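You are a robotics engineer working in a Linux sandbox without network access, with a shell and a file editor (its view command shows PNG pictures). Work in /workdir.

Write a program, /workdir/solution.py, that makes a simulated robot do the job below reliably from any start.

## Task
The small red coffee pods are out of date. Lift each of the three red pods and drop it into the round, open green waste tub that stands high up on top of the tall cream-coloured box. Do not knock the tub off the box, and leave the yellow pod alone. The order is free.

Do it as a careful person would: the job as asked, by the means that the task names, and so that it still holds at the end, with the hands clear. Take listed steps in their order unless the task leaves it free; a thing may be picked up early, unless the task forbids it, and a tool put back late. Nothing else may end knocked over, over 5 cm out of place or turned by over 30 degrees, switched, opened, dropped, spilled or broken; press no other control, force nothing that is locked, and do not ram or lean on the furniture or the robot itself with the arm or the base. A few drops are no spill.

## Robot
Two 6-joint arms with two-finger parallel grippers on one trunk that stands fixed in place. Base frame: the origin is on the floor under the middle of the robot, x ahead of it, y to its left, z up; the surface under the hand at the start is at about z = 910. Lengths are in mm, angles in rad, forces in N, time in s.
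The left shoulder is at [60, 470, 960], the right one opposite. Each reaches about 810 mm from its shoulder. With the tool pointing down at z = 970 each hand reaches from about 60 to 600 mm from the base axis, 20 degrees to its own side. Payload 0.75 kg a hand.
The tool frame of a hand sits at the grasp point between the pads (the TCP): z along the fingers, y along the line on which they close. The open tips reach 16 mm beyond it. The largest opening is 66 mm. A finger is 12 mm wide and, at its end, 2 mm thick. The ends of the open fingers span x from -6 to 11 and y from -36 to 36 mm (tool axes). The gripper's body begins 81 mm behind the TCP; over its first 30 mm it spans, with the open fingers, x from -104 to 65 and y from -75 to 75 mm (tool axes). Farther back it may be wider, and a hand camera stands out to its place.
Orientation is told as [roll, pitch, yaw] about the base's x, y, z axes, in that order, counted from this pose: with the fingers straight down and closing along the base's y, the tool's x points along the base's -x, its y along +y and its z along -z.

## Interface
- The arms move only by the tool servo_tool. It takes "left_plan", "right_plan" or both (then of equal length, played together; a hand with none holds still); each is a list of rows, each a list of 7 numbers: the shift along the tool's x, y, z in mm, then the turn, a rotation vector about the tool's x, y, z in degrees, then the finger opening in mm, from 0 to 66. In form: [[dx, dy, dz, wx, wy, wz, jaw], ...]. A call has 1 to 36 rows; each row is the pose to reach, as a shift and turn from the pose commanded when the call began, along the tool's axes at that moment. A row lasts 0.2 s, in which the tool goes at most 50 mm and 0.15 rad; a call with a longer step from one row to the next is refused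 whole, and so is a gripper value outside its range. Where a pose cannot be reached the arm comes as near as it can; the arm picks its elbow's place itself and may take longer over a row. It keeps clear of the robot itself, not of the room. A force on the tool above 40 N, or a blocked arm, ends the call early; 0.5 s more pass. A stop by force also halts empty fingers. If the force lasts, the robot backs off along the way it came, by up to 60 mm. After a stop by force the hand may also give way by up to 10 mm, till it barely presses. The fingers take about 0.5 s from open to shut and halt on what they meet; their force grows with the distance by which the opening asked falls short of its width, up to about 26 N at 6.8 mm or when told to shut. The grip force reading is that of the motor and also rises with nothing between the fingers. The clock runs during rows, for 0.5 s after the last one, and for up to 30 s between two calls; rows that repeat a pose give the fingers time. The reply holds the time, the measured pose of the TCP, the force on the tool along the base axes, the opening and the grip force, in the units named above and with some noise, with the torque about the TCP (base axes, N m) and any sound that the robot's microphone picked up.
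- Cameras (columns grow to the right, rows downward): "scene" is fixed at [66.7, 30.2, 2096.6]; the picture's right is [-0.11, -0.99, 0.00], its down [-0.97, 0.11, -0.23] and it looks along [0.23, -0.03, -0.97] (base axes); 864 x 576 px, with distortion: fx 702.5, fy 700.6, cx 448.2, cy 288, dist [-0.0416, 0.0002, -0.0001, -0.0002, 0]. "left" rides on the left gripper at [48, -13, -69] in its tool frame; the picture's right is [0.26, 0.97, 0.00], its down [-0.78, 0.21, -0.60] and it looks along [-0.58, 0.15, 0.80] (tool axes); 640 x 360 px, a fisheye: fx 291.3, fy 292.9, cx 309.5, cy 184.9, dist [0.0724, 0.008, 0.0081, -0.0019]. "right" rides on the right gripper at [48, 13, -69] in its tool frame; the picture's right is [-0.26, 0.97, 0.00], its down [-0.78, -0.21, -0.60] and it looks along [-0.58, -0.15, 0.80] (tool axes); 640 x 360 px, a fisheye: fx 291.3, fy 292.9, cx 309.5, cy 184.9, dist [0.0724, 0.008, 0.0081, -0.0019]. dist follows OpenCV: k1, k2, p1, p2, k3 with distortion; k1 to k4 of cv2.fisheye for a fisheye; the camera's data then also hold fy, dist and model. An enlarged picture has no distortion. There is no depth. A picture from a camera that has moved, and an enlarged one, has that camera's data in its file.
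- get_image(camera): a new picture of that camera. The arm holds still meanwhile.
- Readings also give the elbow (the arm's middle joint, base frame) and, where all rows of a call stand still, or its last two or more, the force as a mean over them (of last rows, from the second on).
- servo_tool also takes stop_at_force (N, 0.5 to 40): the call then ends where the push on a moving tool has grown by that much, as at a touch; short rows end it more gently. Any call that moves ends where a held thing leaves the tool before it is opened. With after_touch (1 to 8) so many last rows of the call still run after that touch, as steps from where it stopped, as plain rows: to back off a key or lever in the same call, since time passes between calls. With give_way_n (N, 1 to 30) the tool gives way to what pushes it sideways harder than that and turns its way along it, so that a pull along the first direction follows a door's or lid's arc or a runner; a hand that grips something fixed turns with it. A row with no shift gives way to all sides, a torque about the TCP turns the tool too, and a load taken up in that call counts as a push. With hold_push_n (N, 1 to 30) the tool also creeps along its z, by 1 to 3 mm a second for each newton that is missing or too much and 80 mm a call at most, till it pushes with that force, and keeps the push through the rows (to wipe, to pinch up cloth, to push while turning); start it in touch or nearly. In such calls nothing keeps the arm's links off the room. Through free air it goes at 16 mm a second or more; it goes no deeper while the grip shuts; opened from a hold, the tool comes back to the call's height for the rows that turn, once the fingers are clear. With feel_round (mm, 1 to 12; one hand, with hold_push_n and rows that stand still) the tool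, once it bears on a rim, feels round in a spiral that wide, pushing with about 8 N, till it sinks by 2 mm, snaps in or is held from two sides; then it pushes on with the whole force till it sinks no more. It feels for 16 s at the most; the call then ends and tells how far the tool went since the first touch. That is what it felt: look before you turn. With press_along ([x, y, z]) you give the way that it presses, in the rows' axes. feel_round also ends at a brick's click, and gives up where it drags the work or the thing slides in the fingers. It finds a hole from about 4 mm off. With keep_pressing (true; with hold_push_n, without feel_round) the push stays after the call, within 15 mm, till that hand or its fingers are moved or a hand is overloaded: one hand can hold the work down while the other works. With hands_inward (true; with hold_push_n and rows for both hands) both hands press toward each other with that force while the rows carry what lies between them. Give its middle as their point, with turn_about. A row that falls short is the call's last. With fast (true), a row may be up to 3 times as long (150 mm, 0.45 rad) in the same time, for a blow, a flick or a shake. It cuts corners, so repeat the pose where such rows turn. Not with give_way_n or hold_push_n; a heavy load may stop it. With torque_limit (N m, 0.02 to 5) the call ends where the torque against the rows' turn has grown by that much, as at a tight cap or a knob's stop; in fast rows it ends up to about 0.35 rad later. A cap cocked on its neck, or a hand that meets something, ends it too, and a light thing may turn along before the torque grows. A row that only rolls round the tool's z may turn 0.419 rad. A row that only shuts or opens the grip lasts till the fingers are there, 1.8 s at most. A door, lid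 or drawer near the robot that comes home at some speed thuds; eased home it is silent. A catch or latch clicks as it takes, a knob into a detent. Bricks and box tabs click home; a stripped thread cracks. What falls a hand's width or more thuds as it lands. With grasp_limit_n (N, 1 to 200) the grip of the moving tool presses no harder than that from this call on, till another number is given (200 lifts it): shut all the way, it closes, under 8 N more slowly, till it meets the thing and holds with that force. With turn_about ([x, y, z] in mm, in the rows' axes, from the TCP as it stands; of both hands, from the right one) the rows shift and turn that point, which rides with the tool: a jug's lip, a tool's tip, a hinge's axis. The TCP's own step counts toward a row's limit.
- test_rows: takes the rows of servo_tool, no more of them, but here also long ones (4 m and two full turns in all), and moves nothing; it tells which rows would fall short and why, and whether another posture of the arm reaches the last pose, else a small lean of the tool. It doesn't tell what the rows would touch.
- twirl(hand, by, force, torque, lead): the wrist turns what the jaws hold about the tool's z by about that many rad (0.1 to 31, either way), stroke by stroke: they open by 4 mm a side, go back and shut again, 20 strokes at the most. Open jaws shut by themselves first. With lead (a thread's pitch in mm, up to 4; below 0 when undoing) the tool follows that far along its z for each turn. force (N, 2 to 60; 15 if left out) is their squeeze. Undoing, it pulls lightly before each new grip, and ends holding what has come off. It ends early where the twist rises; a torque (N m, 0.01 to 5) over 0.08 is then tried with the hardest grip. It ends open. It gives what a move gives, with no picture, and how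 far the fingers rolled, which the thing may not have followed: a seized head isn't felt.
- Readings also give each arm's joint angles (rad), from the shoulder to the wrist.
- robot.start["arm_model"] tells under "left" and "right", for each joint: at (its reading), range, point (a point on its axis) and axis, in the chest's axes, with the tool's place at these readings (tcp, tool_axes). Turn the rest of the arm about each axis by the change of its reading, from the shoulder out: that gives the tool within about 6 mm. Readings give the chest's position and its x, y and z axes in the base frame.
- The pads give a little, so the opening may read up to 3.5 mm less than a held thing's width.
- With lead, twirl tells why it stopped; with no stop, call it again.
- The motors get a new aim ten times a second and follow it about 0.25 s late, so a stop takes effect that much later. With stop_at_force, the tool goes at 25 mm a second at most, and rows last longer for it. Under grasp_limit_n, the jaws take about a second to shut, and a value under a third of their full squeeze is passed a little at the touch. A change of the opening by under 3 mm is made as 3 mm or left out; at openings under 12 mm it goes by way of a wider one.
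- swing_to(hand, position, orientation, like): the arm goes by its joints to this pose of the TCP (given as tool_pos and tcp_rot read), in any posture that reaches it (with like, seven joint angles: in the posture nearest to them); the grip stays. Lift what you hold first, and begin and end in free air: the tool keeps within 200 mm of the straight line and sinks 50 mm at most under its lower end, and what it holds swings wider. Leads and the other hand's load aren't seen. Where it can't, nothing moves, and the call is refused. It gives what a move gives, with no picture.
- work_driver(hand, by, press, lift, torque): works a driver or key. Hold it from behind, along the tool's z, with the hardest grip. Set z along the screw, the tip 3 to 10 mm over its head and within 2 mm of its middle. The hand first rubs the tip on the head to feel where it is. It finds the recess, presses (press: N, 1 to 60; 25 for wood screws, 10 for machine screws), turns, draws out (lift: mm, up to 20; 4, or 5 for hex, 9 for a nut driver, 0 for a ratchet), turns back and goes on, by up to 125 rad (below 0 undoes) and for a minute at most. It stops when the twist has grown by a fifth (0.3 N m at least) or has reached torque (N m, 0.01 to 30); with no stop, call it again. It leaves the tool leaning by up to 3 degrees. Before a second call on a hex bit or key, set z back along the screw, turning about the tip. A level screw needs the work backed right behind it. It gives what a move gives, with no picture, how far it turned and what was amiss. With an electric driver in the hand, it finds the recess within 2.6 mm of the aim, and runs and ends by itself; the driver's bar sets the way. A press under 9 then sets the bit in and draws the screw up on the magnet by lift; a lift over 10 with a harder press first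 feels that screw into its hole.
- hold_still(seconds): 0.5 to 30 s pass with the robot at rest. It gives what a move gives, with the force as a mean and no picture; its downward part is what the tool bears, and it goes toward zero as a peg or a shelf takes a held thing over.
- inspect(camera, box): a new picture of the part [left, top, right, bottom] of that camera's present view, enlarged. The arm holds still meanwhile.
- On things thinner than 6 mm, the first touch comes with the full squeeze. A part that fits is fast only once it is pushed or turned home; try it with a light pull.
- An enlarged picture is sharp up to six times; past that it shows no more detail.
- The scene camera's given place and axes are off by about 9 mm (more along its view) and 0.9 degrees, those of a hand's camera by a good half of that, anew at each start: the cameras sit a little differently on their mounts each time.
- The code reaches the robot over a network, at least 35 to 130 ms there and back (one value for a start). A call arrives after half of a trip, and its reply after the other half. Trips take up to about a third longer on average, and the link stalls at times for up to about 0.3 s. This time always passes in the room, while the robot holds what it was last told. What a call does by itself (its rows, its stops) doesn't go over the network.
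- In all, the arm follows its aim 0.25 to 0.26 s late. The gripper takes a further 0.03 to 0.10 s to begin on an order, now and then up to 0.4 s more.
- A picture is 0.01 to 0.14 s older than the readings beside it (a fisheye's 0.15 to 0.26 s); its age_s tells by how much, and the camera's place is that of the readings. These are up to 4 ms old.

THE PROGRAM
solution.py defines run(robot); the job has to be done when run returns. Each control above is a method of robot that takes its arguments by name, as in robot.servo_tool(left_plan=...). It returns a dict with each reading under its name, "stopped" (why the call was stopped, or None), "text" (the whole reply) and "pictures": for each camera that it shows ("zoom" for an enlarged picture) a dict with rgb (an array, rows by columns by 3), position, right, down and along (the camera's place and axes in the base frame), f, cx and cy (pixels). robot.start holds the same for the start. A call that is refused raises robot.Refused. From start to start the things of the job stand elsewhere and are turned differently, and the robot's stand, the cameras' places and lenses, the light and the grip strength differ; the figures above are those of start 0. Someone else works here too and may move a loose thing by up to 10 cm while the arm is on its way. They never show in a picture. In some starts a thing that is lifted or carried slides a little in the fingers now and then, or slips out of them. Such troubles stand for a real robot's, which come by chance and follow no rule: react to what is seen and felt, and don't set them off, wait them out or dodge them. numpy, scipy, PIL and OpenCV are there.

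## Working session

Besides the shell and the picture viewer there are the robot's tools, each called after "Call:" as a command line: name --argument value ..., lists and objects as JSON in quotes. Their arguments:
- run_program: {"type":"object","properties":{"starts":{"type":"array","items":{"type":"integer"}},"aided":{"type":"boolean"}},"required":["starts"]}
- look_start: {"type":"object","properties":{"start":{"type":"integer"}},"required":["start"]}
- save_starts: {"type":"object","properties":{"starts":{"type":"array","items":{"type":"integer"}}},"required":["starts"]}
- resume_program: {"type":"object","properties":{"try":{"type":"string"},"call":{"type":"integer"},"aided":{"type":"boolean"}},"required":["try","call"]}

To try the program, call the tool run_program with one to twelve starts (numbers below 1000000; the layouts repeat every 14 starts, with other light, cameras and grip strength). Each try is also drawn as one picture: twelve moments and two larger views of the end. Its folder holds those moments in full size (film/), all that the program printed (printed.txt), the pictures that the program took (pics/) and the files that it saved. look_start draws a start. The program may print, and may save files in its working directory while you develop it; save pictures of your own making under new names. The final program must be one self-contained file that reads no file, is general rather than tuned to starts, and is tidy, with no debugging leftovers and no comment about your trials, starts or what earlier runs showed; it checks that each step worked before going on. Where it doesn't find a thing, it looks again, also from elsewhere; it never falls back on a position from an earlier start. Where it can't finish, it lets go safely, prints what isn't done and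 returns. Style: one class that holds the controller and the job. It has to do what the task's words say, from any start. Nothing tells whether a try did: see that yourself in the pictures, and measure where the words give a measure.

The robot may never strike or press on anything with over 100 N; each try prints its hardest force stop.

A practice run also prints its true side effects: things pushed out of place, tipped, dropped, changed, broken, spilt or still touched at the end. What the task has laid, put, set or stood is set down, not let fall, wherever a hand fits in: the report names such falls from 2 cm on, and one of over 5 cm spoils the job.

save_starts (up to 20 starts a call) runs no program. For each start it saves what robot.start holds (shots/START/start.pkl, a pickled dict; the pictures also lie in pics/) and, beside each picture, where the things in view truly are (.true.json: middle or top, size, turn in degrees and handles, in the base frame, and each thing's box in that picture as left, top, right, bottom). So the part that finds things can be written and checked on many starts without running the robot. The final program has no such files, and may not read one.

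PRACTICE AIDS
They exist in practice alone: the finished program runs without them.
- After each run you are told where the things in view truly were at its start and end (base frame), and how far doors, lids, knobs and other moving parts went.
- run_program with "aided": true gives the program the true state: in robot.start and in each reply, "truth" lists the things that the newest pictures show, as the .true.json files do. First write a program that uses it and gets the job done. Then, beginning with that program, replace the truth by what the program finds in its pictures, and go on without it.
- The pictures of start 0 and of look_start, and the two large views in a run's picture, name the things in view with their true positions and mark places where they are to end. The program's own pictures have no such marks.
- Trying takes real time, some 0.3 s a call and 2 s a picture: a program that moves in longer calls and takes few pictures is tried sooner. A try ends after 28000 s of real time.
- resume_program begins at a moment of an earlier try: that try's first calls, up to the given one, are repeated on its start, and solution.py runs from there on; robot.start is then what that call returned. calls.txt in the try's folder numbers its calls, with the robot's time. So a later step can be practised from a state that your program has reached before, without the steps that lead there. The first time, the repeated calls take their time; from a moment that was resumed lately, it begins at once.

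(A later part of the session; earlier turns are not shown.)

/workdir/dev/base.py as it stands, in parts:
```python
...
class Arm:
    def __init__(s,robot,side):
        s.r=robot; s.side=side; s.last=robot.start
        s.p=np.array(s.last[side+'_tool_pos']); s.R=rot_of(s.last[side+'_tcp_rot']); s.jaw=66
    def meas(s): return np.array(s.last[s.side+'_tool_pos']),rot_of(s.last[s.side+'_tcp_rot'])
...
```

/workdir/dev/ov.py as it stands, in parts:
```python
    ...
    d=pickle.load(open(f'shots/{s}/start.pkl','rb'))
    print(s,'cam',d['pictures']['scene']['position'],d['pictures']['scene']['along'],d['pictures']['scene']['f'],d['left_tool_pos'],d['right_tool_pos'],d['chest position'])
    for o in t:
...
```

View /workdir/dev/m1.png

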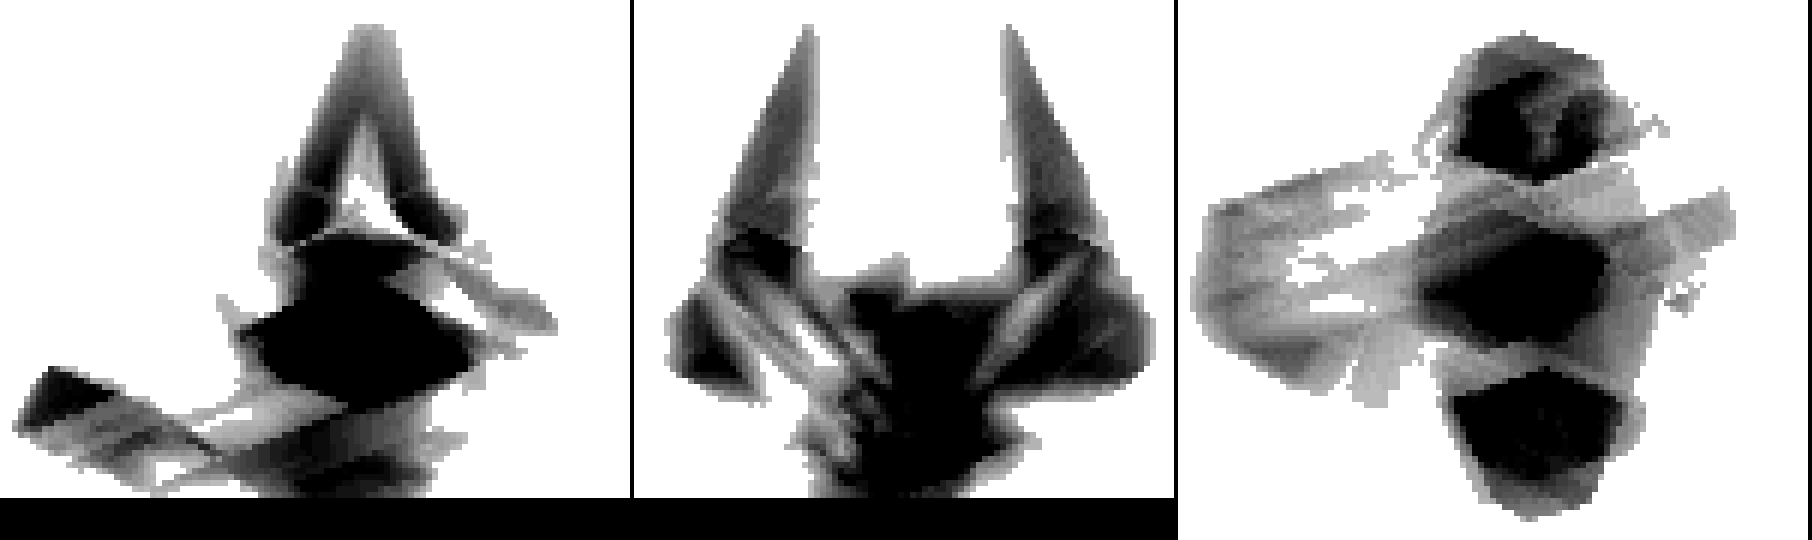

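```bash
cd /workdir; cat > dev/core0.py <<'E'
import numpy as np, cv2, pickle
from scipy.spatial.transform import Rotation
HANDS=('left','right')
TABLE_Z=910.
POD_R,POD_H=17.5,27.
BOX_HALF=np.array([60.,40.]); BOX_H=175.; TUB_R,TUB_H=50.,70.
def rot(axis,a):
    a=np.asarray(a,float); v=np.zeros(a.shape+(3,)); v[...,'xyz'.index(axis)]=a
    return Rotation.from_rotvec(v.reshape(-1,3)).as_matrix().reshape(a.shape+(3,3))
def attitude(heading,tilt): return rot('z',heading)@rot('y',np.pi-np.asarray(tilt))
def block(xs,ys,zs,step=20):
    ax=[np.linspace(a,b,int(np.ceil((b-a)/step))+1) for a,b in (xs,ys,zs)]
    g=np.stack(np.meshgrid(*ax),-1).reshape(-1,3)
    return g[np.any((g==g.min(0))|(g==g.max(0)),1)]
FINGER=np.array([[16,-3,9,2],[10,-6,11,5],[4,-8,12,7],[-4,-12,14,11],[-12,-16,16,15],[-22,-21,19,19],[-34,-28,22,24],[-46,-32,32,29],[-58,-32,34,32],[-72,-26,26,32]],float)
class Job:
    def __init__(s,robot):
        s.robot=robot; s.state=robot.start
        s.cmd={h:s.pose(h) for h in HANDS}; s.jaw={h:66. for h in HANDS}
        m=robot.start['arm_model']; s.arm={}
        for h in HANDS:
            pt=np.array(m[h]['point']); at=m[h]['at']; up=pt[3]-pt[1]
            s.arm[h]=dict(shoulder=pt[1]+np.array(s.state['chest position']),upper=np.linalg.norm(up),fore=np.linalg.norm(pt[5]-pt[3]),hand=np.linalg.norm(m[h]['tcp']-pt[5]),bend=np.arctan2(up[0],up[2])-at[1],range=np.delete(m[h]['range'],2,0))
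    def pose(s,h): return np.array(s.state[h+'_tool_pos']),Rotation.from_euler('xyz',s.state[h+'_tcp_rot']).as_matrix()@np.diag([-1.,1,-1])
    def fk(s,h,q):
        a=s.arm[h]; q=np.atleast_2d(q); turn=rot('z',q[:,0])
        elbow=a['shoulder']+a['upper']*(turn@rot('y',q[:,1]+a['bend']))[:,:,2]
        F=turn@rot('y',q[:,1]+q[:,2]); wrist=elbow+a['fore']*F[:,:,2]
        R=F@rot('z',q[:,3])@rot('y',q[:,4])@rot('z',q[:,5])
        return wrist+a['hand']*R[:,:,2],R,wrist,elbow
    def ik(s,h,p,R):
        a=s.arm[h]; p=np.atleast_2d(p); R=np.broadcast_to(R,(len(p),3,3))
        w=p-a['hand']*R[:,:,2]-a['shoulder']; d=np.linalg.norm(w,axis=1); u,f=a['upper'],a['fore']
        yaw=np.arctan2(w[:,1],w[:,0]); lean=np.arctan2(np.hypot(w[:,0],w[:,1]),w[:,2])
        up=lean-np.arccos(np.clip((u*u+d*d-f*f)/(2*u*d),-1,1)); fore=lean+np.arccos(np.clip((f*f+d*d-u*u)/(2*f*d),-1,1))
        W=(rot('z',yaw)@rot('y',fore)).transpose(0,2,1)@R
        q=np.c_[yaw,up-a['bend'],fore-up+a['bend'],np.arctan2(W[:,1,2],W[:,0,2]),np.arccos(W[:,2,2].clip(-1,1)),np.arctan2(W[:,2,1],-W[:,2,0])]
        ok=(d<u+f-12)&np.all((q>a['range'][:,0]+.2)&(q<a['range'][:,1]-.2),1)&(q[:,4]>.35)&(np.abs(q[:,3])<2.0)
        return q,ok
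    def outline(s,h,jaw):
        f=[[x,side*(jaw/2+y),z] for z,x0,x1,t in FINGER for x in (x0,x1) for y in (0,t) for side in (-1,1)]
        side=-1 if h=='left' else 1
        return np.vstack([f,block((-32,30),(-75,75),(-100,-76)),block((45,65),sorted((4*side,26*side)),(-88,-68)),block((-106,-62),(-23,23),(-135,-97)),block((-115,-106),(-23,23),(-122,-106)),block((-32,32),(-32,32),(-200,-120),32)])
    def cloud(s,h,q,jaw):
        p,R,w,e=s.fk(h,q)
        return p[:,None]+s.outline(h,jaw)@R.transpose(0,2,1), w[:,None]+np.linspace(0,1,8)[:,None]*(e-w)[:,None]
    @staticmethod
    def upright(radial,z,top):
        dz=z-top
        return np.hypot(np.maximum(radial,0),np.maximum(dz,0))+np.minimum(np.maximum(radial,dz),0)
    def tower_gap(s,P):
        d=np.abs((P[...,:2]-s.box[:2])@rot('z',s.box[2])[:2,:2])-BOX_HALF
        side=np.linalg.norm(np.maximum(d,0),axis=-1)+np.minimum(d.max(-1),0)
        top=TABLE_Z+BOX_H
        tub=s.upright(np.linalg.norm(P[...,:2]-s.tub[:2],axis=-1)-TUB_R,np.abs(P[...,2]-top-TUB_H/2),TUB_H/2)
        return np.minimum(s.upright(side,P[...,2],top),tub)
    def pod_gap(s,P,pods):
        g=np.full(P.shape[:-1],500.)
        for c in pods: g=np.minimum(g,s.upright(np.linalg.norm(P[...,:2]-c[:2],axis=-1)-np.interp(P[...,2]-TABLE_Z,[0,27],[17.5,11]),P[...,2],TABLE_Z+POD_H))
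        return g
    def grasps(s,pod,others):
        hd,tl=[g.ravel() for g in np.meshgrid(np.radians(np.arange(-180,180,7.5)),np.radians(np.arange(10,55,5)))]
        out=[]
        for h in HANDS:
            R=attitude(hd,tl); 
            p=np.array([pod[0],pod[1],TABLE_Z])+0*R[:,0]-R@np.array([3,0,6.])
            p[:,2]=TABLE_Z+4+16*np.cos(tl)+9*np.sin(tl)
            ok=np.ones(len(p),bool); Q=[]
            for back in (0,30,60,90):
                q,o=s.ik(h,p-back*R[:,:,2],R); ok&=o; Q.append(q)
            for i in np.flatnonzero(ok):
                P,A=s.cloud(h,np.array([q[i] for q in Q]),56)
                tg=min(s.tower_gap(P).min(),s.tower_gap(A).min()-40); pg=s.pod_gap(P,others).min()
                tb=P[0,80:,2].min()-TABLE_Z
                q=Q[0][i]
                cost=max(0,35-tg)+1.5*max(0,20-pg)+max(0,30-tb)+4*abs(q[3])+10*max(0,.7-q[4])+8*abs(tl[i]-.55)+20*max(0,.9-q[2])
                out.append((cost,h,np.degrees(hd[i]),np.degrees(tl[i]),tg,pg,tb,q,p[i],R[i]))
        return sorted(out,key=lambda o:o[0])
    def drop(s,h):
        to=s.tub[:2]-s.arm[h]['shoulder'][:2]; hd=np.arctan2(to[1],to[0])
        for tl in np.radians(np.arange(35,80,2.5)):
            R=attitude(hd,tl); p=np.array([*s.tub[:2],TABLE_Z+BOX_H+TUB_H+30])
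            q,ok=s.ik(h,p,R)
            if ok[0]: return np.degrees(tl),q[0],p,R
E
cat > dev/t1.py <<'E'
exec(open('dev/core0.py').read())
import json,time
class Rb: pass
np.set_printoptions(precision=2,suppress=True,linewidth=200)
for st in range(14):
    rb=Rb(); rb.start=pickle.load(open(f'shots/{st}/start.pkl','rb')); j=Job(rb)
    if st==0: print(j.arm,j.ik('left',*j.pose('left')),j.fk('left',j.ik('left',*j.pose('left'))[0])[0])
    t=json.load(open(f'shots/{st}/pics/000_scene.true.json'))['things']
    pods=[np.array(o['centre']) for o in t if o['name']=='coffee pod']; j.tub=np.array([o['centre'] for o in t if 'tub' in o['name']][0]); j.box=np.array([*j.tub[:2],0])
    print(st,'drop',[(h,j.drop(h)[0].round(),j.drop(h)[1]) for h in HANDS])
    for k in range(3):
        t0=time.time(); g=j.grasps(pods[k],[p for i,p in enumerate(pods) if i!=k])
        for h in HANDS:
            b=[x for x in g if x[1]==h]
            if b: b=b[0]; print('   ',pods[k]-j.tub,h,'cost %.0f hd %.0f tilt %.0f tower %.0f pods %.0f table %.0f'%(b[0],*b[2:7]),b[7],round(time.time()-t0,1))
E
python3 dev/t1.py
```

```text
{'left': {'shoulder': array([ 60. , 469.9, 960. ]), 'upper': np.float64(305.86707897385753), 'fore': np.float64(299.97448224807397), 'hand': np.float64(199.70513263308982), 'bend': np.float64(0.19587970366250523), 'range': array([[-3.05,  3.05],
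       [-1.82,  1.22],
       [ 0.03,  3.11],
       [-3.05,  3.05],
       [-1.83,  2.2 ],
       [-3.05,  3.05]])}, 'right': {'shoulder': array([  60. , -470.1,  960. ]), 'upper': np.float64(305.894916597187), 'fore': np.float64(300.00554994866343), 'hand': np.float64(199.70363041266927), 'bend': np.float64(0.19593222669043178), 'range': array([[-3.05,  3.05],
       [-1.82,  1.22],
       [ 0.03,  3.11],
       [-3.05,  3.05],
       [-1.83,  2.2 ],
       [-3.05,  3.05]])}} (array([[ 0.  , -0.34,  1.58, -0.  ,  1.9 ,  0.  ]]), array([ True])) [[ 300.5  470.1 1158.1]]
0 drop [('left', np.float64(42.0), array([-0.95,  0.44,  0.7 ,  0.  ,  1.26,  0.  ])), ('right', np.float64(38.0), array([ 0.93,  0.45,  0.63,  0.  ,  1.4 , -0.  ]))]
    [-128.  -26. -197.] left cost 3 hd 0 tilt 35 tower 36 pods 120 table 41 [-1.38  0.63  1.19  0.63  1.26 -1.56] 0.4
    [-128.  -26. -197.] right cost 3 hd 0 tilt 35 tower 36 pods 120 table 41 [ 1.35  0.39  1.59 -0.67  1.12  1.64] 0.4
    [  65.   84. -197.] left cost 14 hd -105 tilt 40 tower 26 pods 20 table 32 [-0.55  0.64  1.21 -0.73  1.18  1.53] 0.2
    [  65.   84. -197.] right cost 77 hd 68 tilt 40 tower -40 pods 36 table 32 [ 0.87  0.8   0.91  0.28  0.77 -0.44] 0.2
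    [ -86.  144. -197.] left cost 2 hd -53 tilt 25 tower 43 pods 116 table 56 [-0.93  0.05  2.02  0.01  0.64 -0.01] 0.3
    [ -86.  144. -197.] right cost 9 hd 22 tilt 40 tower 33 pods 70 table 32 [ 1.33  0.89  0.74 -0.61  1.14  1.1 ] 0.3
1 drop [('left', np.float64(48.0), array([-0.77,  0.5 ,  0.65, -0.  ,  1.17, -0.  ])), ('right', np.float64(63.0), array([ 0.86,  0.57,  0.67, -0.  ,  0.81, -0.  ]))]
    [-129.  -53. -197.] left cost 12 hd 15 tilt 40 tower 52 pods 15 table 32 [-1.23  0.78  0.95  0.71  1.4  -1.61] 0.3
    [-129.  -53. -197.] right cost 3 hd 68 tilt 35 tower 35 pods 34 table 41 [ 0.92  0.38  1.61  0.27  0.58 -0.44] 0.3
    [-107.  136. -197.] left cost 2 hd -45 tilt 25 tower 43 pods 80 table 56 [-0.71  0.12  1.93 -0.05  0.66  0.11] 0.3
    [-107.  136. -197.] right cost 32 hd 45 tilt 50 tower 27 pods 23 table 15 [ 1.18  0.97  0.67 -0.46  0.72  0.61] 0.3
    [-125.    9. -197.] left cost 10 hd -38 tilt 40 tower 36 pods 17 table 32 [-1.02  0.28  1.8   0.55  0.45 -0.78] 0.3
    [-125.    9. -197.] right cost 16 hd 0 tilt 40 tower 47 pods 12 table 32 [ 1.23  0.79  0.94 -0.7   1.24  1.4 ] 0.3
2 drop [('left', np.float64(58.0), array([-0.94,  0.56,  0.63, -0.  ,  0.94,  0.  ])), ('right', np.float64(38.0), array([ 0.81,  0.42,  0.7 ,  0.  ,  1.38, -0.  ]))]
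    [-103.  -16. -197.] left cost 16 hd 0 tilt 45 tower 32 pods 130 table 24 [-1.31  0.86  0.83  0.79  1.3  -1.48] 0.3
    [-103.  -16. -197.] right cost 15 hd 0 tilt 40 tower 25 pods 129 table 32 [ 1.19  0.34  1.7  -0.81  0.97  1.62] 0.3
    [  29.  154. -197.] left cost 0 hd -45 tilt 30 tower 65 pods 25 table 49 [-0.72  0.44  1.48 -0.05  0.7   0.1 ] 0.2
    [  29.  154. -197.] right cost 76 hd 22 tilt 50 tower -3 pods 10 table 15 [ 1.07  0.93  0.74 -0.69  0.85  0.98] 0.2
    [ -69.  165. -197.] left cost 1 hd -45 tilt 25 tower 65 pods 59 table 56 [-0.86  0.24  1.76  0.05  0.71 -0.11] 0.3
    [ -69.  165. -197.] right cost 3 hd 30 tilt 40 tower 38 pods 59 table 32 [ 1.18  0.79  0.93 -0.52  0.91  0.88] 0.3
3 drop [('left', np.float64(48.0), array([-0.89,  0.52,  0.61, -0.  ,  1.18, -0.  ])), ('right', np.float64(45.0), array([ 0.87,  0.47,  0.66, -0.  ,  1.22,  0.  ]))]
    [-135.   33. -197.] left cost 3 hd -30 tilt 35 tower 35 pods 43 table 41 [-1.19  0.31  1.71  0.58  0.7  -1.04] 0.3
    [-135.   33. -197.] right cost 2 hd 38 tilt 35 tower 35 pods 73 table 41 [ 1.2   0.42  1.55 -0.48  0.7   0.84] 0.3
    [ -43.  126. -197.] left cost 2 hd -135 tilt 30 tower 37 pods 31 table 49 [-0.6   0.58  1.24 -0.52  1.45  1.86] 0.3
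    [ -43.  126. -197.] right cost 65 hd 30 tilt 40 tower -6 pods 8 table 32 [ 1.15  0.9   0.72 -0.47  0.98  0.78] 0.3
    [-118.  147. -197.] left cost 2 hd -53 tilt 25 tower 61 pods 40 table 56 [-0.88  0.07  1.99 -0.03  0.64  0.06] 0.3
    [-118.  147. -197.] right cost 2 hd 53 tilt 35 tower 36 pods 30 table 41 [ 1.2   0.79  0.89 -0.21  0.88  0.37] 0.3
4 drop [('left', np.float64(68.0), array([-0.88,  0.59,  0.69,  0.  ,  0.68, -0.  ])), ('right', np.float64(45.0), array([ 0.75,  0.46,  0.68,  0.  ,  1.21, -0.  ]))]
    [-122.   27. -197.] left cost 4 hd -22 tilt 40 tower 36 pods 64 table 32 [-1.16  0.56  1.34  0.66  0.82 -1.12] 0.3
    [-122.   27. -197.] right cost 4 hd -22 tilt 40 tower 36 pods 64 table 32 [ 1.18  0.68  1.14 -0.71  1.39  1.73] 0.3
    [  -7.  103. -197.] left cost 4 hd -90 tilt 40 tower 35 pods 21 table 32 [-0.6   0.67  1.14 -0.68  1.    1.25] 0.1
    [  -7.  103. -197.] right cost 73 hd 30 tilt 35 tower -34 pods 20 table 41 [ 0.94  0.85  0.78 -0.29  0.96  0.51] 0.1
    [ -92.  148. -197.] left cost 1 hd -45 tilt 25 tower 50 pods 67 table 56 [-0.84  0.33  1.62  0.03  0.76 -0.08] 0.2
    [ -92.  148. -197.] right cost 4 hd 30 tilt 40 tower 35 pods 31 table 32 [ 1.12  0.76  0.97 -0.5   0.86  0.83] 0.2
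5 drop [('left', np.float64(48.0), array([-0.89,  0.52,  0.61, -0.  ,  1.18,  0.  ])), ('right', np.float64(45.0), array([ 0.87,  0.47,  0.66, -0.  ,  1.22,  0.  ]))]
    [-102.   70. -197.] left cost 19 hd -90 tilt 25 tower 19 pods 20 table 56 [-0.85  0.34  1.61 -0.37  0.89  0.91] 0.3
    [-102.   70. -197.] right cost 25 hd 30 tilt 40 tower 18 pods 17 table 32 [ 1.21  0.57  1.32 -0.62  0.77  1.03] 0.3
    [ -25.   95. -197.] left cost 10 hd -75 tilt 40 tower 30 pods 31 table 32 [-0.66  0.34  1.72 -0.72  0.63  1.14] 0.2
    [ -25.   95. -197.] right cost 77 hd 38 tilt 30 tower -36 pods 22 table 49 [ 1.05  0.89  0.67 -0.22  1.1   0.44] 0.2
    [-134.  128. -197.] left cost 2 hd -53 tilt 25 tower 55 pods 43 table 56 [-0.95  0.09  1.97  0.02  0.65 -0.05] 0.3
    [-134.  128. -197.] right cost 7 hd 30 tilt 35 tower 54 pods 17 table 41 [ 1.28  0.79  0.9  -0.48  1.04  0.92] 0.3
6 drop [('left', np.float64(48.0), array([-0.89,  0.52,  0.61,  0.  ,  1.19,  0.  ])), ('right', np.float64(45.0), array([ 0.87,  0.47,  0.66,  0.  ,  1.22, -0.  ]))]
    [-131.   29. -197.] left cost 4 hd 30 tilt 40 tower 44 pods 28 table 32 [-1.29  0.72  1.06  0.67  1.57 -1.89] 0.3
    [-131.   29. -197.] right cost 4 hd 30 tilt 40 tower 44 pods 28 table 32 [ 1.24  0.42  1.58 -0.71  0.71  1.16] 0.3
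    [  78.   82. -197.] left cost 12 hd -98 tilt 45 tower 34 pods 124 table 24 [-0.48  0.79  0.97 -0.8   1.19  1.45] 0.1
    [  78.   82. -197.] right cost 88 hd 60 tilt 45 tower -40 pods 76 table 24 [ 0.81  0.93  0.7   0.24  0.75 -0.35] 0.1
    [-101.   84. -197.] left cost 6 hd -75 tilt 40 tower 35 pods 22 table 32 [-0.81  0.2   1.93 -0.71  0.49  1.04] 0.3
    [-101.   84. -197.] right cost 33 hd 22 tilt 35 tower 19 pods 10 table 41 [ 1.22  0.69  1.07 -0.52  1.01  1.03] 0.3
7 drop [('left', np.float64(50.0), array([-1.  ,  0.54,  0.6 ,  0.  ,  1.13,  0.  ])), ('right', np.float64(35.0), array([0.88, 0.29, 0.88, 0.  , 1.36, 0.  ]))]
    [-129.  -54. -197.] left cost 4 hd -38 tilt 40 tower 39 pods 102 table 32 [-1.36  0.64  1.2   0.6   0.83 -1.01] 0.4
    [-129.  -54. -197.] right cost 3 hd 0 tilt 35 tower 37 pods 120 table 41 [ 1.31  0.17  1.93 -0.72  1.    1.69] 0.4
    [ -40.   89. -197.] left cost 14 hd -98 tilt 45 tower 34 pods 19 table 24 [-0.75  0.4   1.66 -0.93  0.8   1.52] 0.3
    [ -40.   89. -197.] right cost 45 hd -15 tilt 40 tower -1 pods 17 table 32 [ 1.25  0.83  0.84 -0.7   1.45  1.6 ] 0.3
    [-117.  165. -197.] left cost 2 hd -60 tilt 25 tower 77 pods 79 table 56 [-1.02  0.07  2.   -0.02  0.64  0.05] 0.3
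    [-117.  165. -197.] right cost 1 hd 60 tilt 30 tower 37 pods 45 table 49 [ 1.23  0.63  1.15 -0.12  0.85  0.24] 0.3
8 drop [('left', np.float64(68.0), array([-0.88,  0.59,  0.69,  0.  ,  0.68,  0.  ])), ('right', np.float64(45.0), array([0.75, 0.46, 0.68, 0.  , 1.21, 0.  ]))]
    [-108.    6. -197.] left cost 11 hd 0 tilt 40 tower 30 pods 69 table 32 [-1.2   0.84  0.83  0.68  1.26 -1.35] 0.3
    [-108.    6. -197.] right cost 10 hd 0 tilt 40 tower 30 pods 69 table 32 [ 1.12  0.46  1.51 -0.77  0.98  1.5 ] 0.3
    [  18.  154. -197.] left cost 0 hd -38 tilt 30 tower 61 pods 22 table 49 [-0.69  0.53  1.32  0.03  0.77 -0.06] 0.1
    [  18.  154. -197.] right cost 109 hd 30 tilt 50 tower -11 pods -6 table 15 [ 0.98  0.99  0.62 -0.51  0.77  0.69] 0.1
    [ -65.  117. -197.] left cost 2 hd -45 tilt 35 tower 38 pods 41 table 41 [-0.85  0.38  1.6   0.07  0.55 -0.11] 0.2
    [ -65.  117. -197.] right cost 22 hd 7 tilt 40 tower 19 pods 38 table 32 [ 1.12  0.87  0.78 -0.63  1.15  1.15] 0.2
9 drop [('left', np.float64(50.0), array([-1.  ,  0.54,  0.6 , -0.  ,  1.13,  0.  ])), ('right', np.float64(35.0), array([ 0.88,  0.29,  0.88,  0.  ,  1.36, -0.  ]))]
    [-105.   45. -197.] left cost 11 hd -7 tilt 40 tower 28 pods 56 table 32 [-1.35  0.52  1.42  0.76  1.07 -1.55] 0.4
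    [-105.   45. -197.] right cost 11 hd -22 tilt 45 tower 36 pods 53 table 24 [ 1.37  0.67  1.19 -0.77  1.5   1.91] 0.4
    [  55.   89. -197.] left cost 9 hd -98 tilt 40 tower 30 pods 65 table 32 [-0.65  0.64  1.2  -0.71  1.04  1.34] 0.2
    [  55.   89. -197.] right cost 67 hd 0 tilt 40 tower -26 pods 34 table 32 [ 1.08  0.86  0.8  -0.66  1.2   1.24] 0.2
    [ -72.  148. -197.] left cost 1 hd -53 tilt 25 tower 47 pods 60 table 56 [-0.97  0.18  1.84  0.04  0.68 -0.07] 0.3
    [ -72.  148. -197.] right cost 5 hd 7 tilt 40 tower 41 pods 32 table 32 [ 1.32  0.82  0.86 -0.68  1.24  1.35] 0.3
10 drop [('left', np.float64(50.0), array([-1.  ,  0.54,  0.6 ,  0.  ,  1.13,  0.  ])), ('right', np.float64(35.0), array([0.88, 0.29, 0.88, 0.  , 1.36, 0.  ]))]
    [-119.   30. -197.] left cost 4 hd 15 tilt 40 tower 35 pods 41 table 32 [-1.39  0.75  1.01  0.7   1.48 -1.75] 0.4
    [-119.   30. -197.] right cost 4 hd -15 tilt 40 tower 36 pods 33 table 32 [ 1.37  0.53  1.4  -0.72  1.34  1.85] 0.4
    [-111.  119. -197.] left cost 2 hd -60 tilt 25 tower 34 pods 46 table 56 [-1.07  0.19  1.83  0.01  0.69 -0.03] 0.3
    [-111.  119. -197.] right cost 2 hd 15 tilt 30 tower 41 pods 25 table 49 [ 1.31  0.64  1.14 -0.5   1.14  1.21] 0.3
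    [ -31.   89. -197.] left cost 12 hd -90 tilt 45 tower 35 pods 20 table 24 [-0.77  0.38  1.69 -0.92  0.69  1.43] 0.3
    [ -31.   89. -197.] right cost 48 hd -7 tilt 30 tower -10 pods 22 table 49 [ 1.18  0.79  0.87 -0.52  1.37  1.39] 0.3
11 drop [('left', np.float64(48.0), array([-0.89,  0.52,  0.61,  0.  ,  1.19, -0.  ])), ('right', np.float64(45.0), array([0.87, 0.48, 0.66, 0.  , 1.22, 0.  ]))]
    [-131.  -62. -197.] left cost 5 hd -7 tilt 35 tower 36 pods 18 table 41 [-1.3   0.76  0.95  0.6   1.23 -1.32] 0.3
    [-131.  -62. -197.] right cost 3 hd 75 tilt 30 tower 35 pods 44 table 49 [ 0.91  0.19  1.86  0.33  0.63 -0.62] 0.3
    [ -20.  127. -197.] left cost 2 hd -135 tilt 30 tower 36 pods 135 table 49 [-0.57  0.65  1.11 -0.51  1.51  1.85] 0.2
    [ -20.  127. -197.] right cost 59 hd 22 tilt 45 tower -8 pods 55 table 24 [ 1.15  0.99  0.59 -0.61  1.02  0.94] 0.2
    [-123.    5. -197.] left cost 4 hd -30 tilt 40 tower 36 pods 21 table 32 [-1.21  0.39  1.64  0.71  0.67 -1.15] 0.3
    [-123.    5. -197.] right cost 5 hd -22 tilt 40 tower 37 pods 19 table 32 [ 1.29  0.72  1.06 -0.7   1.48  1.79] 0.3
12 drop [('left', np.float64(58.0), array([-0.83,  0.52,  0.71,  0.  ,  0.91,  0.  ])), ('right', np.float64(53.0), array([ 0.81,  0.52,  0.65,  0.  ,  1.05, -0.  ]))]
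    [-104.  -19. -197.] left cost 13 hd 0 tilt 40 tower 26 pods 127 table 32 [-1.18  0.74  1.03  0.7   1.17 -1.39] 0.2
    [-104.  -19. -197.] right cost 13 hd 0 tilt 40 tower 26 pods 127 table 32 [ 1.13  0.54  1.38 -0.75  1.03  1.47] 0.2
    [   5.  140. -197.] left cost 1 hd -30 tilt 30 tower 40 pods 20 table 49 [-0.68  0.43  1.49  0.12  0.71 -0.23] 0.1
    [ -61.  157. -197.] left cost 1 hd -38 tilt 25 tower 57 pods 38 table 56 [-0.72  0.27  1.71  0.04  0.73 -0.09] 0.2
    [ -61.  157. -197.] right cost 41 hd 38 tilt 50 tower 18 pods 24 table 15 [ 1.12  0.98  0.66 -0.52  0.76  0.7 ] 0.2
13 drop [('left', np.float64(50.0), array([-1.  ,  0.54,  0.6 , -0.  ,  1.13,  0.  ])), ('right', np.float64(35.0), array([0.88, 0.29, 0.88, 0.  , 1.36, 0.  ]))]
    [ -43.   84. -197.] left cost 25 hd -53 tilt 40 tower 16 pods 21 table 32 [-1.    0.29  1.78  0.16  0.37 -0.21] 0.3
    [ -43.   84. -197.] right cost 41 hd -15 tilt 40 tower -2 pods 33 table 32 [ 1.26  0.81  0.9  -0.7   1.43  1.62] 0.3
    [   7.  146. -197.] left cost 1 hd -45 tilt 25 tower 44 pods 28 table 56 [-0.85  0.33  1.61  0.04  0.76 -0.08] 0.2
    [   7.  146. -197.] right cost 40 hd 15 tilt 35 tower 10 pods 15 table 41 [ 1.15  0.93  0.62 -0.49  1.22  0.97] 0.2
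    [-125.   -7. -197.] left cost 4 hd -38 tilt 40 tower 35 pods 69 table 32 [-1.33  0.49  1.47  0.66  0.72 -1.08] 0.4
    [-125.   -7. -197.] right cost 4 hd -38 tilt 40 tower 35 pods 69 table 32 [ 1.34  0.57  1.33 -0.63  1.58  2.1 ] 0.4
```

```bash
cd /workdir; cat > dev/e2.py <<'E'
np.set_printoptions(precision=2,suppress=True,linewidth=200)
class X(Job):
    def q(s,h): return s.ik(h,*s.cmd[h])[0][0]
    def follow(s,h,P,R,jaw=None,hold=2,**kw):
        if jaw is not None: s.jaw[h]=jaw
        for k in range(0,len(P),18):
            p0,R0=s.cmd[h]; p,r=P[k:k+18],R[k:k+18]
            rows=np.c_[(p-p0)@R0,Rotation.from_matrix(R0.T@r).as_rotvec(degrees=True),np.full(len(p),s.jaw[h])].tolist()
            if k+18>=len(P): rows+=[rows[-1]]*hold
            s.state=s.robot.servo_tool(**{h+'_plan':rows},**kw); s.cmd[h]=(p[-1],r[-1])
            mp,mR=s.pose(h)
            print(' t',s.state['time_s'],h,'cmd',p[-1],'err',mp-p[-1],Rotation.from_matrix(mR@r[-1].T).as_rotvec(degrees=True),'F',s.state[h+'_wrist_force'],'w',s.state[h+'_grip_width'],s.state[h+'_finger_force'],s.state['stopped'],[l for l in s.state['text'].split('\n') if not l.startswith(('left','right','chest','time'))])
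            if s.state['stopped']: s.cmd[h]=(mp,mR); return False
        return True
    def path(s,h,qs,step=28,**kw):
        qs=np.vstack([s.q(h),qs]); D=np.vstack([np.linspace(a,b,40) for a,b in zip(qs,qs[1:])])
        p,R,w,e=s.fk(h,D)
        d=np.maximum(np.linalg.norm(np.diff(p,axis=0),axis=1)/step,Rotation.from_matrix(R[:-1].transpose(0,2,1)@R[1:]).magnitude()/(step/300))
        c=np.r_[0,np.cumsum(d)]; n=int(c[-1]*1.3)+2; u=np.arange(1,n+1)/n; u=u-0.25*np.sin(2*np.pi*u)/(2*np.pi)
        Q=np.array([np.interp(u*c[-1],c,D[:,i]) for i in range(6)]).T
        return s.follow(h,*s.fk(h,Q)[:2],**kw)
    def gap(s,h,qs,pods):
        D=np.vstack([np.linspace(a,b,12) for a,b in zip(qs,qs[1:])]); P,A=s.cloud(h,D,s.jaw[h])
        return min(s.tower_gap(P).min(),s.tower_gap(A).min()-40,s.pod_gap(P,pods).min()+10,P[...,2].min()-TABLE_Z)
    def travel(s,h,q1,pods):
        q0=s.q(h); need=min(40,s.gap(h,[q0,q0],pods)-2,s.gap(h,[q1,q1],pods)-2); rng=np.random.default_rng(0)
        for k in range(400):
            via=(q0+q1)/2+rng.normal(size=6)*np.array([1,1,1,.5,.5,.3])*k/400
            if via[4]>.35 and via[2]>.6 and s.gap(h,[q0,via,q1],pods)>=need: print('via',k,need); return s.path(h,[via,q1])
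        raise RuntimeError('no path')
    def snap(s,h,tag,P=None):
        r=s.robot.get_image(camera=h); pic=r['pictures'][h]
        e=dict(tag=tag,pic=pic,truth=r.get('truth'),pose=s.pose(h),state={k:v for k,v in s.state.items() if k!='pictures'},target=P,hand=h)
        if P is not None:
            e['zoom']=s.robot.inspect(camera=h,box=[190,10,430,220])['pictures']['zoom']
        s.log.append(e)
    def scene(s,tag):
        r=s.robot.get_image(camera='scene'); s.log.append(dict(tag=tag,pic=r['pictures']['scene'],truth=r.get('truth'),pose=s.pose('left'),hand='scene')); return r
def run(robot):
    j=X(robot); j.log=[]; h='left'
    try:
      t=robot.start['truth']; j.tub=np.array([o['centre'] for o in t if 'tub' in o['name']][0]); j.box=np.array([*j.tub[:2],0])
      pods=[np.array(o['centre']) for o in t if o['name']=='coffee pod'][:3]; yellow=[np.array([j.tub[0]+80,j.tub[1]+140,923])]
      while pods:
        gs=[[g for g in j.grasps(p,[o for o in pods if o is not p]+yellow) if g[1]==h][0] for p in pods]
        k=int(np.argmin([g[0] for g in gs])); pod=pods.pop(k); g=gs[k]; p,R=g[8],g[9]; p=p+[0,0,3]
        print('POD',pod,g[:7])
        j.jaw[h]=60
        j.travel(h,j.ik(h,p-120*R[:,2],R)[0][0],pods+yellow+[pod]); j.snap(h,'far',pod)
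        print([o['centre'] for o in j.log[-1]['truth'] if 'pod' in o['name']])
        for back in (50,0):
            j.path(h,j.ik(h,p-back*R[:,2],R)[0],step=12); j.snap(h,f'b{back}',pod)
        j.scene('atgrasp')
        j.follow(h,*[a[None] for a in j.cmd[h]],jaw=0,hold=3,grasp_limit_n=10); j.snap(h,'closed',pod)
        j.path(h,j.ik(h,p-30*R[:,2]+[0,0,30],R)[0],step=12); j.snap(h,'lifted')
        tl,qd,pd,Rd=j.drop(h)
        pre=pd-100*Rd[:,2]*[1,1,0]+[0,0,20]
        j.travel(h,j.ik(h,pre,Rd)[0][0],pods+yellow); j.snap(h,'pre')
        j.path(h,qd[None],step=15); j.snap(h,'over',pod); j.scene('over')
        j.follow(h,*[a[None] for a in j.cmd[h]],jaw=48,hold=3)
        j.path(h,j.ik(h,pre,Rd)[0],step=20)
      j.scene('end')
    finally:
      pickle.dump(j.log,open('log.pkl','wb'))
E
cat dev/core0.py dev/e2.py > solution.py
```

```text
(no output)
```

Call:
run_program --starts '[0,3]' --aided true

```text
start 0: the program ran to its end; ended at 93 s after 74 calls; force stops 0; side effects: none; picture: runs/003_start0/film.png
truly, at the start (base frame, mm): coffee pod middle [272.0, -36.0, 923.0], turned 137.0 degrees; food scraps tub middle [400.0, -10.0, 1120.0], turned 180.0 degrees; coffee pod middle [465.0, 74.0, 923.0], turned -1.0 degrees; coffee pod middle [314.0, 134.0, 923.0], turned -102.0 degrees; salad spinner crank middle [421.0, -440.0, 1061.0], turned to -0.0 degrees (shut 0.0, open 360.0); salad spinner lid middle [430.0, -439.0, 1045.0], turned to -0.0 degrees (shut 0.0, open 100.0); salad spinner basket middle [430.0, -440.0, 957.0], turned to 0.0 degrees (shut 0.0, open 360.0); salad spinner middle [430.0, -440.0, 973.0], turned -180.0 degrees; lettuce leaf middle [403.0, -207.0, 911.0], its own corners [[453.0, -172.0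, 911.0], [418.0, -147.0, 911.0], [339.0, -224.0, 911.0], [409.0, -271.0, 912.0]], 100% lying open; coffee mill crank middle [704.0, -470.0, 1146.0], turned to 0.0 degrees (shut 0.0, open 360.0); coffee pod middle [480.0, 130.0, 923.0], turned -180.0 degrees
truly, at the end (base frame, mm): coffee pod middle [384.0, -27.0, 1103.0], turned 30.0 degrees; food scraps tub middle [400.0, -9.0, 1120.0], turned 180.0 degrees; coffee pod middle [412.0, -30.0, 1108.0], turned 18.0 degrees; coffee pod middle [408.0, 7.0, 1103.0], turned 140.0 degrees; salad spinner crank middle [421.0, -440.0, 1061.0], turned to -0.0 degrees (shut 0.0, open 360.0); salad spinner lid middle [430.0, -439.0, 1045.0], turned to -0.0 degrees (shut 0.0, open 100.0); plain flour box middle [400.0, -10.0, 997.0], turned 180.0 degrees; salad spinner basket middle [430.0, -440.0, 957.0], turned to 0.0 degrees (shut 0.0, open 360.0); salad spinner middle [430.0, -440.0, 973.0], turned -180.0 degrees; coffee pod middle [480.0, 130.0, 923.0], turned -180.0 degrees; sponge middle [565.0, 50.0, 926.0]; lettuce leaf middle [403.0, -207.0, 911.0], its own corners [[453.0, -172.0, 911.0], [418.0, -147.0, 911.0], [339.0, -224.0, 911.0], [409.0, -271.0, 912.0]], 100% lying open; lettuce leaf middle [573.0, -133.0, 911.0], its own corners [[600.0, -79.0, 910.0], [558.0, -74.0, 911.0], [525.0, -177.0, 910.0], [608.0, -187.0, 913.0]], 100% lying open; coffee mill crank middle [704.0, -470.0, 1146.0], turned to 0.0 degrees (shut 0.0, open 360.0); tall glass middle [700.0, -130.0, 978.0], turned 180.0 degrees
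truly, parts that move: salad spinner crank turns from 0 (shut) to 360 (open) degrees: -0 at the start, -0 to -0 on the way, -0 at the end; salad spinner lid turns from 0 (shut) to 100 (open) degrees: -0 at the start, -0 to -0 on the way, -0 at the end; salad spinner basket turns from 0 (shut) to 360 (open) degrees: 0 at the start, 0 to 0 on the way, 0 at the end; coffee mill crank turns from 0 (shut) to 360 (open) degrees: 0 at the start, 0 to 0 on the way, 0 at the end; fourth yellow food tub lid turns from 0 (shut) to 115 (open) degrees: -0 at the start, -0 to -0 on the way, -0 at the end
None []
 t 47.6 left cmd [253.81 -36.   989.84] err [  3.09   0.8  -26.24] [ 2.95 -0.23  0.3 ] F [0.5, 0.8, -8.1] w 32.4 9.0 None []
via 39 32.800336637590135
 t 52.1 left cmd [ 340.84   22.61 1210.04] err [  1.56  -7.41 -18.94] [ 1.98  0.27 -0.03] F [9.4, -16.9, 8.8] w 32.4 9.2 None []
 t 53.5 left cmd [ 360.94   45.13 1205.  ] err [  3.56  -7.83 -18.5 ] [1.74 0.49 0.21] F [7.9, -13.4, 6.4] w 32.4 9.0 None []
 t 56.3 left cmd [ 400.  -10. 1185.] err [-0.5 -0.2 -4.4] [ 0.8  -0.06  0.14] F [-15.3, 19.6, -15.8] w 32.4 9.0 None []
 t 58.4 left cmd [ 400.  -10. 1185.] err [-0.1 -0.3 -3.7] [0.94 0.04 0.14] F [-11.8, 15.5, -12.7] w 48.4 0.1 None []
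 t 60.6 left cmd [ 360.94   45.13 1205.  ] err [  4.46  -6.43 -16.2 ] [2.45 0.88 0.17] F [9.7, -14.4, 9.9] w 48.4 0.1 None []
POD [465.  74. 923.] (np.float64(14.107812619974709), 'left', np.float64(-105.00000000000001), np.float64(40.0), np.float64(25.509845785965595), np.float64(19.65801931174786), np.float64(32.35162707954805))
via 47 35.907287709658156
 t 65.1 left cmd [ 483.49  128.82 1069.29] err [1.61 0.58 1.01] [ 0.45 -0.77  0.39] F [0.4, -1.6, 2.9] w 60.5 0.0 None []
 t 66.7 left cmd [ 485.37  150.01 1026.97] err [ 3.03  0.79 -0.97] [ 0.42 -0.43  0.06] F [-4.5, 0.7, 1.3] w 60.5 0.1 None []
[[387.0, -27.0, 1103.0], [465.0, 74.0, 923.0], [417.0, -7.0, 1103.0], [480.0, 130.0, 923.0]]
 t 69.8 left cmd [473.72 106.55 973.34] err [ 3.08  3.15 -0.04] [ 0.63 -0.35 -0.05] F [3.1, -0.9, 6.0] w 60.5 0.1 None []
 t 72.5 left cmd [465.4   75.51 935.04] err [ 2.7   3.79 -0.14] [ 0.65 -0.27 -0.06] F [1.3, 0.9, 4.4] w 60.5 0.1 None []
 t 76.2 left cmd [465.4   75.51 935.04] err [ 2.2   3.49 -2.84] [ 0.82 -0.08  0.1 ] F [-3.5, 1.4, 2.5] w 26.5 9.7 None []
 t 79.1 left cmd [470.39  94.13 988.02] err [  0.61   0.67 -24.42] [ 1.77  2.07 -0.3 ] F [2.2, -1.7, -7.6] w 25.6 9.6 None []
via 89 32.800336637590135
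 t 83.8 left cmd [ 436.38   70.91 1232.36] err [  7.42  -7.31 -17.26] [ 1.63  0.96 -0.11] F [16.5, -14.1, 11.2] w 25.6 9.7 None []
 t 85.8 left cmd [ 360.94   45.13 1205.  ] err [  5.16  -4.83 -16.1 ] [ 1.84  0.35 -0.04] F [12.0, -15.9, 9.6] w 25.5 9.9 None []
 t 88.6 left cmd [ 400.  -10. 1185.] err [ 1.  -0.4 -3.9] [ 0.85 -0.34 -0.03] F [-14.4, 19.9, -15.6] w 25.5 10.0 None []
 t 90.9 left cmd [ 400.  -10. 1185.] err [ 0.7 -0.2 -3.2] [ 0.97 -0.2   0.05] F [-13.5, 18.2, -14.8] w 47.5 0.0 None []
 t 93.2 left cmd [ 360.94   45.13 1205.  ] err [  5.16  -6.13 -16.6 ] [ 2.22  0.61 -0.04] F [12.1, -17.0, 12.3] w 47.5 0.1 None []

start 3: the program ran to its end; ended at 82 s after 71 calls; force stops 0; side effects: none; picture: runs/003_start3/film.png
truly, at the start (base frame, mm): coffee pod middle [315.0, 23.0, 923.0], turned 7.0 degrees; food scraps tub middle [450.0, -10.0, 1120.0], turned 180.0 degrees; coffee pod middle [407.0, 116.0, 923.0], turned -23.0 degrees; coffee pod middle [332.0, 137.0, 923.0], turned 59.0 degrees; salad spinner crank middle [471.0, -440.0, 1061.0], turned to -0.0 degrees (shut 0.0, open 360.0); salad spinner lid middle [480.0, -439.0, 1045.0], turned to -0.0 degrees (shut 0.0, open 100.0); salad spinner basket middle [480.0, -440.0, 957.0], turned to 0.0 degrees (shut 0.0, open 360.0); salad spinner middle [480.0, -440.0, 973.0], turned -180.0 degrees; lettuce leaf middle [453.0, -207.0, 911.0], its own corners [[503.0, -172.0, 911.0], [468.0, -147.0, 911.0], [389.0, -224.0, 911.0], [459.0, -271.0, 912.0]], 100% lying open
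truly, at the end (base frame, mm): coffee pod middle [455.0, -17.0, 1129.0], turned -27.0 degrees; food scraps tub middle [450.0, -11.0, 1120.0], turned 180.0 degrees; coffee pod middle [458.0, -24.0, 1102.0], turned -48.0 degrees; coffee pod middle [456.0, 9.0, 1102.0], turned 5.0 degrees; salad spinner crank middle [471.0, -440.0, 1061.0], turned to -0.0 degrees (shut 0.0, open 360.0); plain flour box middle [450.0, -10.0, 997.0], turned -180.0 degrees; salad spinner lid middle [480.0, -439.0, 1045.0], turned to -0.0 degrees (shut 0.0, open 100.0); salad spinner basket middle [480.0, -440.0, 957.0], turned to 0.0 degrees (shut 0.0, open 360.0); salad spinner middle [480.0, -440.0, 973.0], turned -180.0 degrees; coffee pod middle [530.0, 130.0, 923.0], turned -180.0 degrees; sponge middle [615.0, 50.0, 926.0]; lettuce leaf middle [453.0, -207.0, 911.0], its own corners [[503.0, -172.0, 911.0], [468.0, -147.0, 911.0], [389.0, -224.0, 911.0], [459.0, -271.0, 912.0]], 100% lying open; lettuce leaf middle [623.0, -133.0, 911.0], its own corners [[650.0, -79.0, 910.0], [608.0, -74.0, 911.0], [575.0, -177.0, 910.0], [658.0, -187.0, 913.0]], 100% lying open; tall glass middle [750.0, -130.0, 978.0], turned 180.0 degrees
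truly, parts that move: salad spinner crank turns from 0 (shut) to 360 (open) degrees: -0 at the start, -0 to -0 on the way, -0 at the end; salad spinner lid turns from 0 (shut) to 100 (open) degrees: -0 at the start, -0 to -0 on the way, -0 at the end; salad spinner basket turns from 0 (shut) to 360 (open) degrees: 0 at the start, 0 to 0 on the way, 0 at the end; fourth yellow food tub lid turns from 0 (shut) to 115 (open) degrees: -0 at the start, -0 to -0 on the way, -0 at the end
.11] F [3.4, -1.7, 6.8] w 59.8 0.0 None []
 t 37.5 left cmd [406.9  116.39 935.36] err [0.4  2.01 0.64] [ 0.68 -0.18  0.08] F [-5.0, 5.4, 3.1] w 59.8 0.1 None []
 t 40.9 left cmd [406.9  116.39 935.36] err [0.5  0.71 0.04] [ 0.43 -0.14  0.08] F [-7.2, 5.9, 1.1] w 26.9 9.5 None []
 t 43.6 left cmd [403.01 130.88 991.34] err [ -1.71   0.82 -20.24] [ 1.91  1.61 -0.18] F [-2.5, -0.9, -9.1] w 26.9 8.6 None []
via 46 35.20551037482613
 t 47.7 left cmd [ 403.51   47.22 1205.  ] err [-0.51  0.68 -4.5 ] [0.83 0.07 0.02] F [-10.3, 14.0, -11.6] w 26.9 9.3 None []
 t 50.4 left cmd [ 450.  -10. 1185.] err [-1.4 -0.6 -4.8] [ 0.74 -0.    0.13] F [-18.1, 22.7, -19.1] w 26.9 9.2 None []
 t 52.2 left cmd [ 450.  -10. 1185.] err [-1.2 -0.9 -4.7] [0.83 0.07 0.13] F [-18.6, 21.8, -16.7] w 47.9 0.1 None []
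 t 54.5 left cmd [ 403.51   47.22 1205.  ] err [  4.09  -7.12 -17.8 ] [1.86 0.89 0.01] F [14.9, -19.1, 13.4] w 47.9 0.1 None []
POD [315.  23. 923.] (np.float64(2.8169509008650393), 'left', np.float64(-29.999999999999996), np.float64(35.0), np.float64(35.424043897396224), np.float64(190.34852801973835), np.float64(40.6884912846167))
via 36 38.644643950237686
 t 58.5 left cmd [ 254.54   57.91 1033.57] err [  0.96  -2.11 -12.97] [ 1.94  0.04 -0.03] F [4.6, -15.9, 2.7] w 59.8 0.1 None []
[[315.0, 23.0, 923.0], [458.0, -23.0, 1102.0], [457.0, 8.0, 1102.0]]
 t 61.4 left cmd [289.31  37.83 976.23] err [-0.71 -0.03  2.57] [ 0.18 -0.44 -0.22] F [0.4, -1.3, 6.2] w 59.8 0.0 None []
 t 63.9 left cmd [314.15  23.49 935.27] err [-2.45  3.81  0.43] [ 0.64 -0.39 -0.18] F [-8.5, 16.5, 4.1] w 60.2 0.2 None []
 t 67.0 left cmd [314.15  23.49 935.27] err [ 1.45  3.41 -0.37] [ 0.78 -0.33 -0.12] F [-5.2, 13.3, 0.5] w 32.2 9.3 None []
 t 69.7 left cmd [299.25  32.1  989.84] err [  0.65   2.5  -22.24] [2.64 0.56 0.24] F [0.8, 0.3, -10.1] w 30.4 8.5 None []
via 39 35.20551037482613
 t 74.3 left cmd [ 380.82   28.78 1214.92] err [-2.52 -0.28 -4.02] [ 0.68  0.04 -0.1 ] F [-11.0, 15.6, -15.0] w 30.4 8.4 None []
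 t 75.6 left cmd [ 403.51   47.22 1205.  ] err [-3.31 -1.32 -2.8 ] [ 0.74 -0.1  -0.01] F [-12.5, 15.2, -15.4] w 30.4 8.5 None []
 t 78.2 left cmd [ 450.  -10. 1185.] err [-2.6 -0.6 -3.9] [ 0.74 -0.   -0.1 ] F [-18.9, 22.9, -18.5] w 30.4 8.5 None []
 t 80.0 left cmd [ 450.  -10. 1185.] err [-2.6 -0.8 -3.5] [ 0.71  0.12 -0.11] F [-18.3, 21.9, -17.4] w 47.6 0.0 None []
 t 82.4 left cmd [ 403.51   47.22 1205.  ] err [  4.29  -6.92 -18.3 ] [ 1.91  0.83 -0.02] F [13.0, -13.8, 10.5] w 47.6 0.1 None []
```

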